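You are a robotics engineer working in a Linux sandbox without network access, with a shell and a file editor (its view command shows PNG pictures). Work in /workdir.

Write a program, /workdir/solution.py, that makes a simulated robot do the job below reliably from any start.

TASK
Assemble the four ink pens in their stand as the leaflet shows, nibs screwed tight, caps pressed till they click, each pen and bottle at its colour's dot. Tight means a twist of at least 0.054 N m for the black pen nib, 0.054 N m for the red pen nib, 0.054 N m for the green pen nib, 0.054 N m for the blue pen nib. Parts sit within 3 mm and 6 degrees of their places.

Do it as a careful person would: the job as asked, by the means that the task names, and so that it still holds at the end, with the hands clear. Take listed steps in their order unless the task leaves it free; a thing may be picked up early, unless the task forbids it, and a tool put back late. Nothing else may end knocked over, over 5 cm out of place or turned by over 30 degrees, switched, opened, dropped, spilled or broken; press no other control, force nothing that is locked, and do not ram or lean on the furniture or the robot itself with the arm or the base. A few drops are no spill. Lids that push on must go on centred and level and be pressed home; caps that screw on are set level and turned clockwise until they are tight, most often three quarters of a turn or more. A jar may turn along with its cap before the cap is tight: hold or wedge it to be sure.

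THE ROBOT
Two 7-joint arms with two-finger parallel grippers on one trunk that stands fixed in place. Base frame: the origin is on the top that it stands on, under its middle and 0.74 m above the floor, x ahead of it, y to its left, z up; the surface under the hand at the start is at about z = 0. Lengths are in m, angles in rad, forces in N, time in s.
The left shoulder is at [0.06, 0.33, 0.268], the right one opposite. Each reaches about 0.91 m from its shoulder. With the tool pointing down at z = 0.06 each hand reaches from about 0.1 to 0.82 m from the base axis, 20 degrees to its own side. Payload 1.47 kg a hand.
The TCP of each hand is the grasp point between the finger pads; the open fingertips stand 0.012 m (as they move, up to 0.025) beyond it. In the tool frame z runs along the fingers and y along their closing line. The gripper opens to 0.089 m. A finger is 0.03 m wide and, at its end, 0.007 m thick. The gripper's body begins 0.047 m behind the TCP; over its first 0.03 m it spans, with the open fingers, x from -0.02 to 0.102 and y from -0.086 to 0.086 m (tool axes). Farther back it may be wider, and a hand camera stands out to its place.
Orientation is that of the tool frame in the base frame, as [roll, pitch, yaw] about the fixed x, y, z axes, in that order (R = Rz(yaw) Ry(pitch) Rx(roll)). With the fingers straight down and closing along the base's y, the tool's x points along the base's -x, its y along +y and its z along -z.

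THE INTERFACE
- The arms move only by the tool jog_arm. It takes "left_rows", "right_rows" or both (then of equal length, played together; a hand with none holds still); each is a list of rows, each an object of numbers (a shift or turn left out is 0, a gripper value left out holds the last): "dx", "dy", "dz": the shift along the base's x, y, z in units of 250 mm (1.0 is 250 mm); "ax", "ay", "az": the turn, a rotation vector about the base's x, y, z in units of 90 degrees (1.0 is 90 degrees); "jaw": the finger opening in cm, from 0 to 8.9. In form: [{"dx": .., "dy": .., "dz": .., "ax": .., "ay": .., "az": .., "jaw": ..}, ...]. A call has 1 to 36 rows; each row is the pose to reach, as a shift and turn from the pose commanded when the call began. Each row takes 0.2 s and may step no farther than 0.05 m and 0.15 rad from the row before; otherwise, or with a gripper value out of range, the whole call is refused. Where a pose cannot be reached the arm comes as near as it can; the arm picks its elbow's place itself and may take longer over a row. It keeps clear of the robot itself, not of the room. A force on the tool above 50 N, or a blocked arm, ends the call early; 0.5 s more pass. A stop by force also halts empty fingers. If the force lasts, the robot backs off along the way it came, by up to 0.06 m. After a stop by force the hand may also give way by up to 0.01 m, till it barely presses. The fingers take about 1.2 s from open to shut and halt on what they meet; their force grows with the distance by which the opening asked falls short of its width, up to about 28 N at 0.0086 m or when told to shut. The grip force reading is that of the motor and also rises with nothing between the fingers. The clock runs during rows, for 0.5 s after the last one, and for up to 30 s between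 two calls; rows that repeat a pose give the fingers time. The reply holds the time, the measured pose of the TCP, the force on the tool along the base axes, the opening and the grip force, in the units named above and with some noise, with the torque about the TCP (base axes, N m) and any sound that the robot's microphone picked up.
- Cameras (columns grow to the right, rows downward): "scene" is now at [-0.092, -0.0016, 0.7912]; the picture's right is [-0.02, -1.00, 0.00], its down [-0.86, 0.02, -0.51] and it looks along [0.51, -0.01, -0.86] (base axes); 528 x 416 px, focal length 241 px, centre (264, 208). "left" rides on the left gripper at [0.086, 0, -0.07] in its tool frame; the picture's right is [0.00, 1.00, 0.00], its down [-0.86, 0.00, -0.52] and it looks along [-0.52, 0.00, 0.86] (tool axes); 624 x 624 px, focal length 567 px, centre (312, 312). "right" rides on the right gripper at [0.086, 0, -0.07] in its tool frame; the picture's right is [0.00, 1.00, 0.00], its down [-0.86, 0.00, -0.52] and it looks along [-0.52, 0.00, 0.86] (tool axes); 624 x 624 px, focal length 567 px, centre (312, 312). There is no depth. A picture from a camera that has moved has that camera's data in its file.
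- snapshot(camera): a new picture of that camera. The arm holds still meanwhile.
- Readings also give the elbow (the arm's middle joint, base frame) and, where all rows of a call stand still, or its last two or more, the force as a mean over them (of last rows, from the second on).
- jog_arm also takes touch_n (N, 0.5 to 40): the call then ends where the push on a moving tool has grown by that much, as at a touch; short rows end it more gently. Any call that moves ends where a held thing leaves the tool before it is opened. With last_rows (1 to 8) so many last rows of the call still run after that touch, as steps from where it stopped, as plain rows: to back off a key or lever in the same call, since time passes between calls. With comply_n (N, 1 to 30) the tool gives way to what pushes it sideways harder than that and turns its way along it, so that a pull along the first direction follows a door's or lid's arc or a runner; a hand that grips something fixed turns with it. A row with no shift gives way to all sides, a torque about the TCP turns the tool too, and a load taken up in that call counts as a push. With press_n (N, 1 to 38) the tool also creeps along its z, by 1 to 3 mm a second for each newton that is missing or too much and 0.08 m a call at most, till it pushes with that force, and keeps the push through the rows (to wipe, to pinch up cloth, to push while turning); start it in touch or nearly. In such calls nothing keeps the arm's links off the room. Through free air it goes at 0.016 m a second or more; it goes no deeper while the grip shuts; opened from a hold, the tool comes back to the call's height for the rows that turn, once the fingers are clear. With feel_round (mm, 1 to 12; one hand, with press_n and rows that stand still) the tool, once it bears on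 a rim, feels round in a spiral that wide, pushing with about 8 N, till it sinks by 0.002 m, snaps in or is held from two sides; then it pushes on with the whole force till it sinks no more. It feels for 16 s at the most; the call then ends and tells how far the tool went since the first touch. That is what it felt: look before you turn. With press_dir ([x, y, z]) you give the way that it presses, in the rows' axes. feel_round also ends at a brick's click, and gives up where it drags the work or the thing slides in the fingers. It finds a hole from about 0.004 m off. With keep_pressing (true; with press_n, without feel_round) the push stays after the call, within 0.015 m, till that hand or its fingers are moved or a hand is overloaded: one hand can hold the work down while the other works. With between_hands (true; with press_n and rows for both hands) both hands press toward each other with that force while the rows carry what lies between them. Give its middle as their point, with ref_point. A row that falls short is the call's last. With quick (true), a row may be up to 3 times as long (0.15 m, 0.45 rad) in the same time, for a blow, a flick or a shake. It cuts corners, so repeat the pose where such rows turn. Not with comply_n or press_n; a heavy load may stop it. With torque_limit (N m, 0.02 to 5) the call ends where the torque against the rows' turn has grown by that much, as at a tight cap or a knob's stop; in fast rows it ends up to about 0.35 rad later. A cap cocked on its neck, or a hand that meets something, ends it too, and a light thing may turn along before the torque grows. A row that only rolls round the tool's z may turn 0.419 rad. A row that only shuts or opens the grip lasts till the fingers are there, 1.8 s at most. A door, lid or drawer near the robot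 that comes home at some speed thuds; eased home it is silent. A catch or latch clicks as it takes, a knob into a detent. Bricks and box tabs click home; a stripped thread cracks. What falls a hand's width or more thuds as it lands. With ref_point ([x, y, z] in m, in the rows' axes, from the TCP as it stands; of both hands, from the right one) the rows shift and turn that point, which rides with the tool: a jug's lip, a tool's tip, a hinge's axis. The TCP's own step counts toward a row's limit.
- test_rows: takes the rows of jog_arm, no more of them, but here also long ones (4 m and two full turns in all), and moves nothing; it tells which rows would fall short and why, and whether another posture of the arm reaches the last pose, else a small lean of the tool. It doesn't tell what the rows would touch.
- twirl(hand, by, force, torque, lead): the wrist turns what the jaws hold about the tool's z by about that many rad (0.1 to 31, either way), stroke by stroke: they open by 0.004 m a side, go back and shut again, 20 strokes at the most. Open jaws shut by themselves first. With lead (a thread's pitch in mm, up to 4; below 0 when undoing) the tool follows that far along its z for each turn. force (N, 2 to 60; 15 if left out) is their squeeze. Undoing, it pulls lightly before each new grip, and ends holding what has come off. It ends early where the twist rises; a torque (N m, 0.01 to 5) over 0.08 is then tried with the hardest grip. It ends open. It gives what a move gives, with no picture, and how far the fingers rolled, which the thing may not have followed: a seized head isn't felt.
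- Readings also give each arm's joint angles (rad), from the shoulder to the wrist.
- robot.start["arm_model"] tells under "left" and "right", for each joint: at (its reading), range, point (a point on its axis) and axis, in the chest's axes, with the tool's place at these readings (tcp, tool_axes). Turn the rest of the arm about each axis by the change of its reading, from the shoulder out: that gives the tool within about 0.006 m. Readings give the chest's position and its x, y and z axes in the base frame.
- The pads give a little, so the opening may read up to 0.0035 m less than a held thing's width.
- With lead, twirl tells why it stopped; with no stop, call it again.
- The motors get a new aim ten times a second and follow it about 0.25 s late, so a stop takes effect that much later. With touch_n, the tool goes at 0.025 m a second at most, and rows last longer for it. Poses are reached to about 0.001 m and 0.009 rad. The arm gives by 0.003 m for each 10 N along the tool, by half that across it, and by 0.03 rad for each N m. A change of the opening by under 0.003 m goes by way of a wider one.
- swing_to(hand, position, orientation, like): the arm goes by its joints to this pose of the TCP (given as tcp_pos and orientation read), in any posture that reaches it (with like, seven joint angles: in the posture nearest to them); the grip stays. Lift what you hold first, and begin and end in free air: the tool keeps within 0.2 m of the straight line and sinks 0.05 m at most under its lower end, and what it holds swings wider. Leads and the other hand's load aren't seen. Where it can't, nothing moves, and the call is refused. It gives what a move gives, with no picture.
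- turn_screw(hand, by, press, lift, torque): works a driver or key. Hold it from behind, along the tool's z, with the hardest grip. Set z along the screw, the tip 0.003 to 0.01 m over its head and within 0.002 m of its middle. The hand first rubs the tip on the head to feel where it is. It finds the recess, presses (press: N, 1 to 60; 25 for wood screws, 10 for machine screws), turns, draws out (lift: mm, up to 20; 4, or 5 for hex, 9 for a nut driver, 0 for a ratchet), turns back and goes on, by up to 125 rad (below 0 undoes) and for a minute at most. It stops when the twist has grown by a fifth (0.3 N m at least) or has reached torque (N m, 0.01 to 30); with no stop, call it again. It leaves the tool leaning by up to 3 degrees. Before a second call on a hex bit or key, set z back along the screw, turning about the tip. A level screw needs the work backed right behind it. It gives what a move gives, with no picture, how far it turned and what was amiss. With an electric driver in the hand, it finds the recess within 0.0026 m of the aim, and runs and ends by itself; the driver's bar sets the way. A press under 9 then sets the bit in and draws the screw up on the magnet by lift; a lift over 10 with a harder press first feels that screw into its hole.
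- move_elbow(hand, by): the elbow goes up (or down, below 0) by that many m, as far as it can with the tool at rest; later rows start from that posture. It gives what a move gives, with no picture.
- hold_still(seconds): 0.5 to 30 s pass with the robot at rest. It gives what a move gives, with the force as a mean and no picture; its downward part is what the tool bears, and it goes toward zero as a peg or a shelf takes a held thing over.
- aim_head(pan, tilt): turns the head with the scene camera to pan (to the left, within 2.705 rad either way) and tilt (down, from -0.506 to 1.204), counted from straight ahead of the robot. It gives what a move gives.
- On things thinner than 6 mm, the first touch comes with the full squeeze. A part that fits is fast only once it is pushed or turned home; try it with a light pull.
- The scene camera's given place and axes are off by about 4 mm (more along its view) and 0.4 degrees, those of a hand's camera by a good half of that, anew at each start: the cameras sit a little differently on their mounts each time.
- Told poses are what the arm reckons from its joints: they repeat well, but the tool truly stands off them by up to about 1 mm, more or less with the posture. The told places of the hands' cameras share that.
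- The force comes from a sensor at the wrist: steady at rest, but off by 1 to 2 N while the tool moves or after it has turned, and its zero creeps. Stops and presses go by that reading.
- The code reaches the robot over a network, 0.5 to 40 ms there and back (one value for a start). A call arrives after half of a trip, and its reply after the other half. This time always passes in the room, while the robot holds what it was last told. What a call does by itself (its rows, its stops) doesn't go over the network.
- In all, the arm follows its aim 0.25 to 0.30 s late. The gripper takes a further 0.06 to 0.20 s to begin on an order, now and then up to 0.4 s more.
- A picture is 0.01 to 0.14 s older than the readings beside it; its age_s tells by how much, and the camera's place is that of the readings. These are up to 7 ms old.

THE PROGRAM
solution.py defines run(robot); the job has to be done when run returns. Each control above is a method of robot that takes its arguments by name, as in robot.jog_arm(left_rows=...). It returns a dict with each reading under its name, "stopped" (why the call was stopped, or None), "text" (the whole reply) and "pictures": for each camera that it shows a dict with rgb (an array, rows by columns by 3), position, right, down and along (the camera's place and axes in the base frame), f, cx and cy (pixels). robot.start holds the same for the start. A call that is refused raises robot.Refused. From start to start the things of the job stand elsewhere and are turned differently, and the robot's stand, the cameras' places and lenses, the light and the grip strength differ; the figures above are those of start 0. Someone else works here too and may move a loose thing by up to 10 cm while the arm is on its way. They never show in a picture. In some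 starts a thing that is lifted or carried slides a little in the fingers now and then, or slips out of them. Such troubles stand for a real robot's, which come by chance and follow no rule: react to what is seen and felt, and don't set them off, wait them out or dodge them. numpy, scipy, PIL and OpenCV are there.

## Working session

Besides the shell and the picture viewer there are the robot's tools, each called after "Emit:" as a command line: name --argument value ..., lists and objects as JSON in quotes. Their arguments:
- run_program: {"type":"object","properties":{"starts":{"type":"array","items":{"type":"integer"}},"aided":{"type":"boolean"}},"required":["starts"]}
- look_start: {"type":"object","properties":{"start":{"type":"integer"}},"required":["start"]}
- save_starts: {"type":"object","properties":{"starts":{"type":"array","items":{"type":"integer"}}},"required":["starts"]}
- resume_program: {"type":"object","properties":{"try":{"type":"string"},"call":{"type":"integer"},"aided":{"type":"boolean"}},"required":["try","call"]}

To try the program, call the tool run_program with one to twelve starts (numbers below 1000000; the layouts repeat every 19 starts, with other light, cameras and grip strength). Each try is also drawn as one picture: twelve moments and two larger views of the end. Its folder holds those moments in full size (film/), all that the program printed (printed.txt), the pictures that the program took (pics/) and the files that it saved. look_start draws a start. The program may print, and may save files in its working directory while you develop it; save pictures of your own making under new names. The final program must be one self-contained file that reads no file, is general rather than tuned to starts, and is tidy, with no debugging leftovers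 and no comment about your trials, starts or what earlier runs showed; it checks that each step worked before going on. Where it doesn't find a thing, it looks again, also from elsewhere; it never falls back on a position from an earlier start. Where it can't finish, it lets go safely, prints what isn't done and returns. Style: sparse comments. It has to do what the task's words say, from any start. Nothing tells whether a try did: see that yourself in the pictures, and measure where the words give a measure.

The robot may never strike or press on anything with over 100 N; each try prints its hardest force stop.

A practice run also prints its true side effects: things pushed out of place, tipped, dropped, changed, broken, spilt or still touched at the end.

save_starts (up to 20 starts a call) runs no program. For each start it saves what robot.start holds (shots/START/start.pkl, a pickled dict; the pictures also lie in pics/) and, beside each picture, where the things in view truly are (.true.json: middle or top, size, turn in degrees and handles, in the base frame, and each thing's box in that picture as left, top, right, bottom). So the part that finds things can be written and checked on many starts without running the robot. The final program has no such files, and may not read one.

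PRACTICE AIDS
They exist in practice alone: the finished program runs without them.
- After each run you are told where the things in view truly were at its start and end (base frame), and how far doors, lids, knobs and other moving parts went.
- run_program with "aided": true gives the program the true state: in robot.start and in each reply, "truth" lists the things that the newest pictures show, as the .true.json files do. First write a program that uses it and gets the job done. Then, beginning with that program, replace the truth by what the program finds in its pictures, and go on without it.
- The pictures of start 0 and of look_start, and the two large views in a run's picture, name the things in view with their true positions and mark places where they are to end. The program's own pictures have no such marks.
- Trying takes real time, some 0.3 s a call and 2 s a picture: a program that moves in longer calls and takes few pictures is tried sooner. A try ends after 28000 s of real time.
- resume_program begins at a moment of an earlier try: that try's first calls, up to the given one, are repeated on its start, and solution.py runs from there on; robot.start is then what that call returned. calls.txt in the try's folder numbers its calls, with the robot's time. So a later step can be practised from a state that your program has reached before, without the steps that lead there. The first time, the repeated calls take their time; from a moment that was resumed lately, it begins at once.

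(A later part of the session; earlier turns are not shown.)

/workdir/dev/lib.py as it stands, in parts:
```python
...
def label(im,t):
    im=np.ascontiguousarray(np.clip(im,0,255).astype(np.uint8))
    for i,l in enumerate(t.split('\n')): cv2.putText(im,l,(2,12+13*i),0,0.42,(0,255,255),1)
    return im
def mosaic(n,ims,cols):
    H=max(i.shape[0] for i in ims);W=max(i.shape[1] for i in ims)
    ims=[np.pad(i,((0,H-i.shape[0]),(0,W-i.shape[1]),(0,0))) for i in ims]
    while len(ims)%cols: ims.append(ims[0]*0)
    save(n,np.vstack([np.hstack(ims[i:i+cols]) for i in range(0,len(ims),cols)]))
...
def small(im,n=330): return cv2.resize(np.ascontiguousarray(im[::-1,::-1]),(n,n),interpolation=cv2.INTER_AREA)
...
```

View /workdir/pics/c.png

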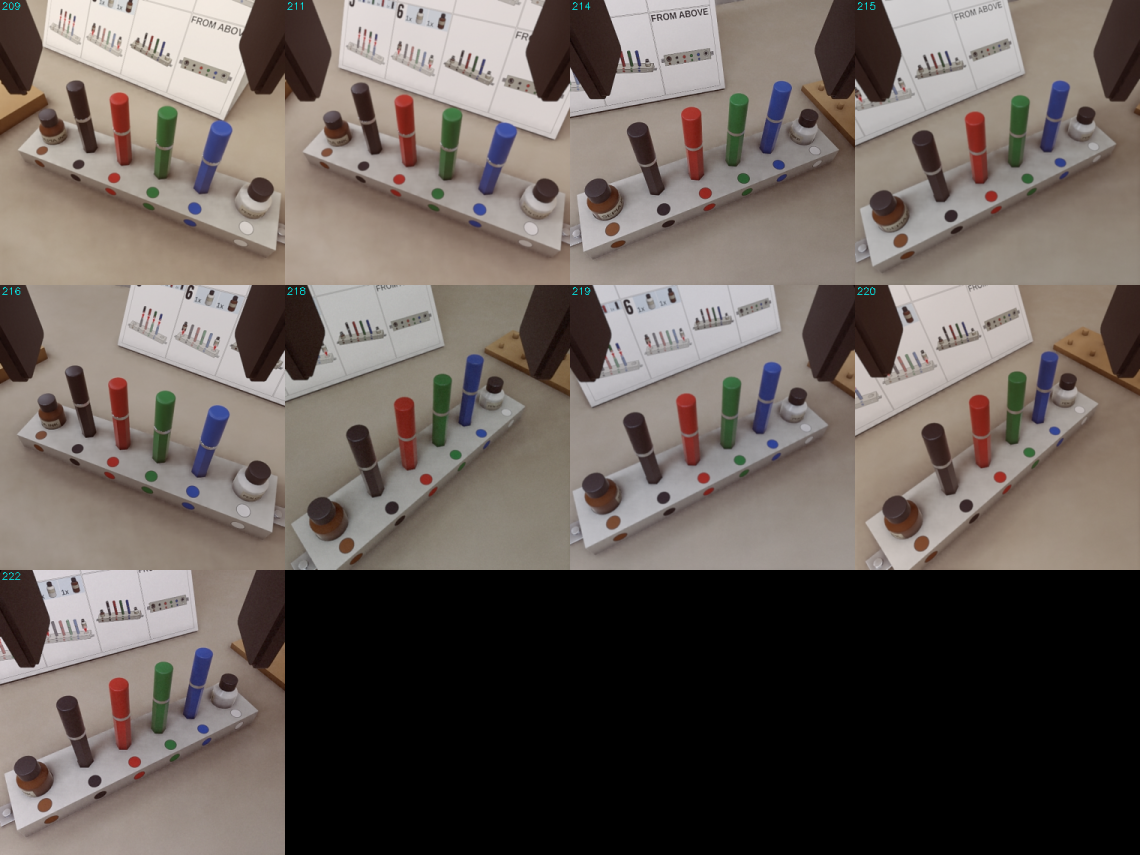

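View /workdir/pics/b.png

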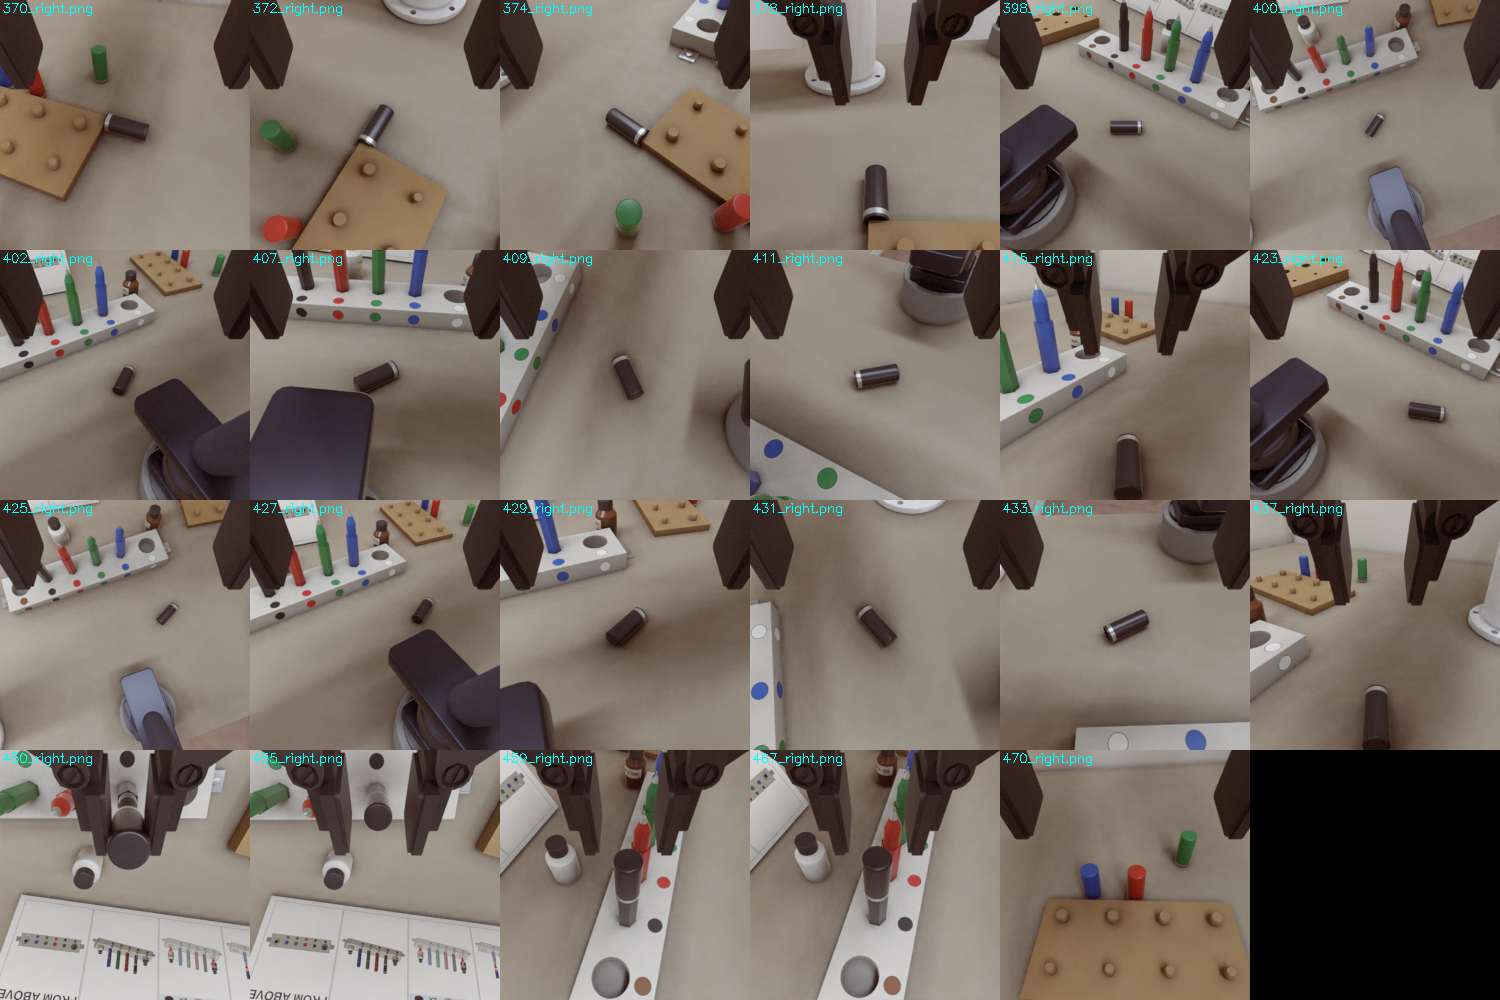

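View /workdir/pics/a.png

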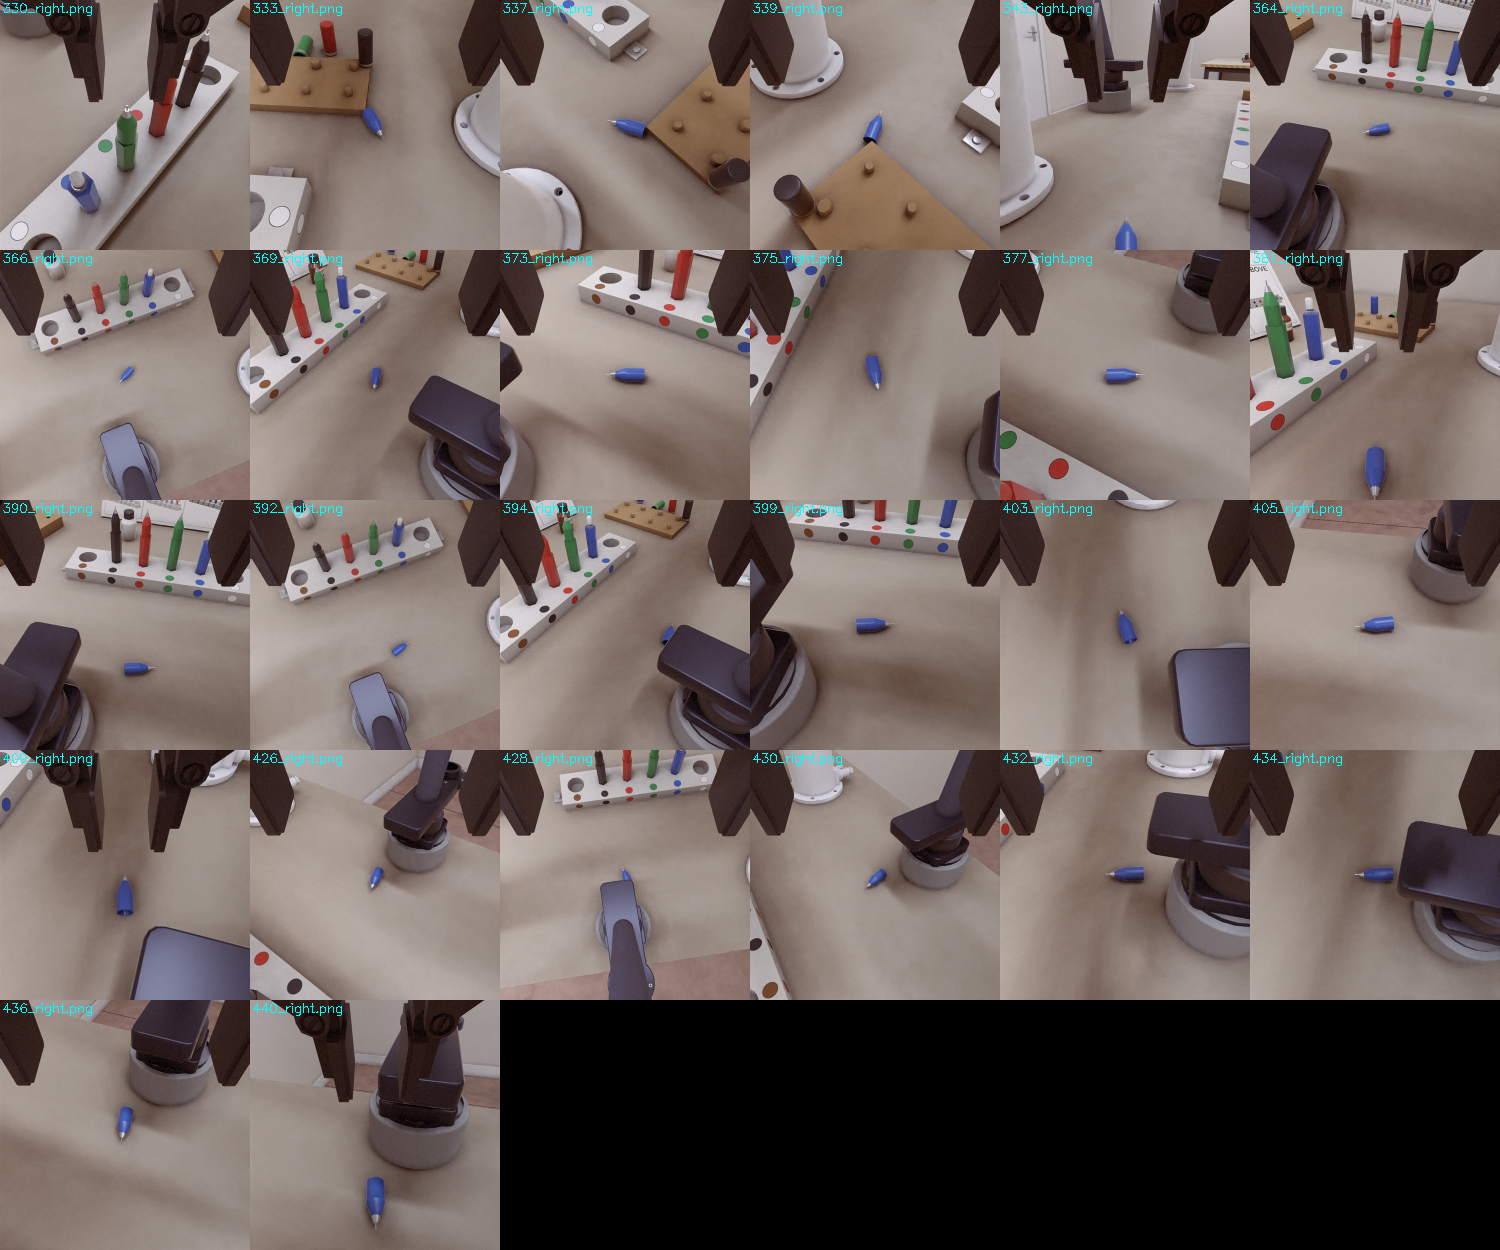

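```bash
cd /workdir/dev; cat > t60.py <<'EOF'
from lib import *
import os
ims=[]
for run,a,b,n in (('032_start211',495,530,8),('032_start214',330,400,16),('032_start222',470,505,8),('031_start212',48,135,16)):
    fs=sorted(glob.glob(f'/workdir/runs/{run}/pics/*.png'),key=lambda f:int(os.path.basename(f).split('_')[0]))
    row=[label(small(255*(cv2.imread(f)[:,:,::-1]/255)**.7,190),run[-3:]+' '+os.path.basename(f)[:-4]) for f in fs if a<=int(os.path.basename(f).split('_')[0])<=b][:n]
    ims+=row+[row[0]*0]*(n-len(row))
mosaic('a',ims,8)
EOF
python3 t60.py; cmp ../solution.py final_031.py && cmp ../solution.py ../runs/032_start222/solution.py && echo same
```

```text
same
```

View /workdir/pics/a.png

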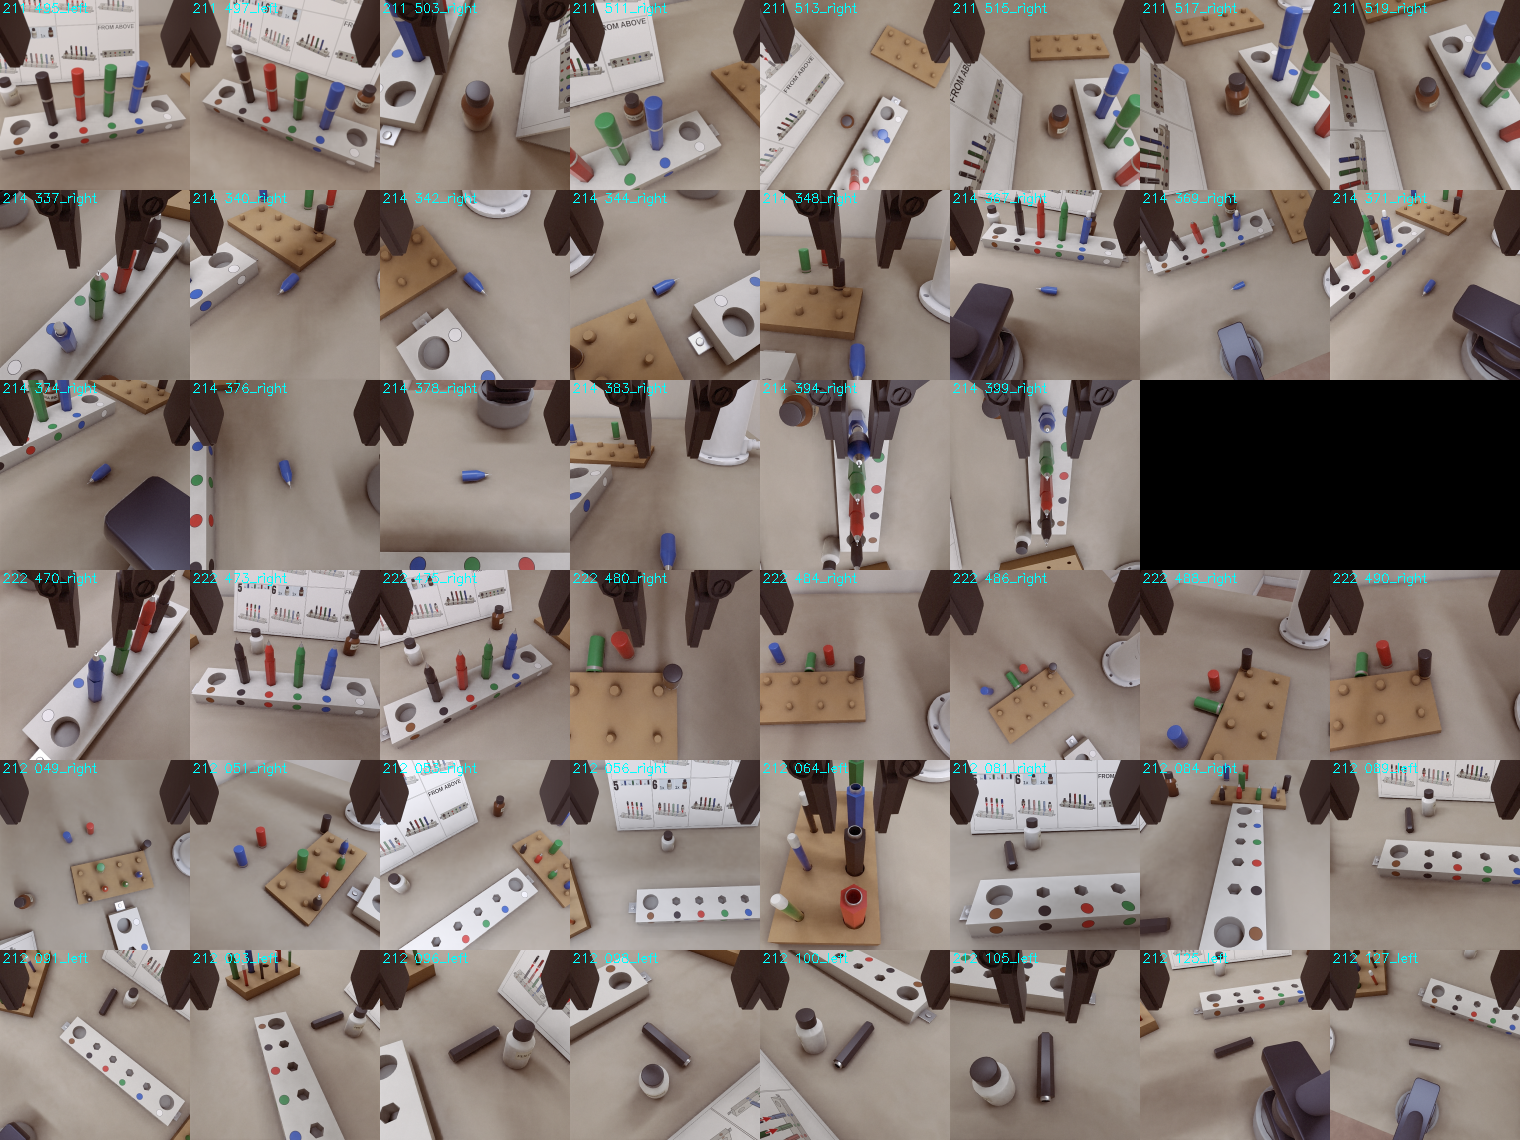

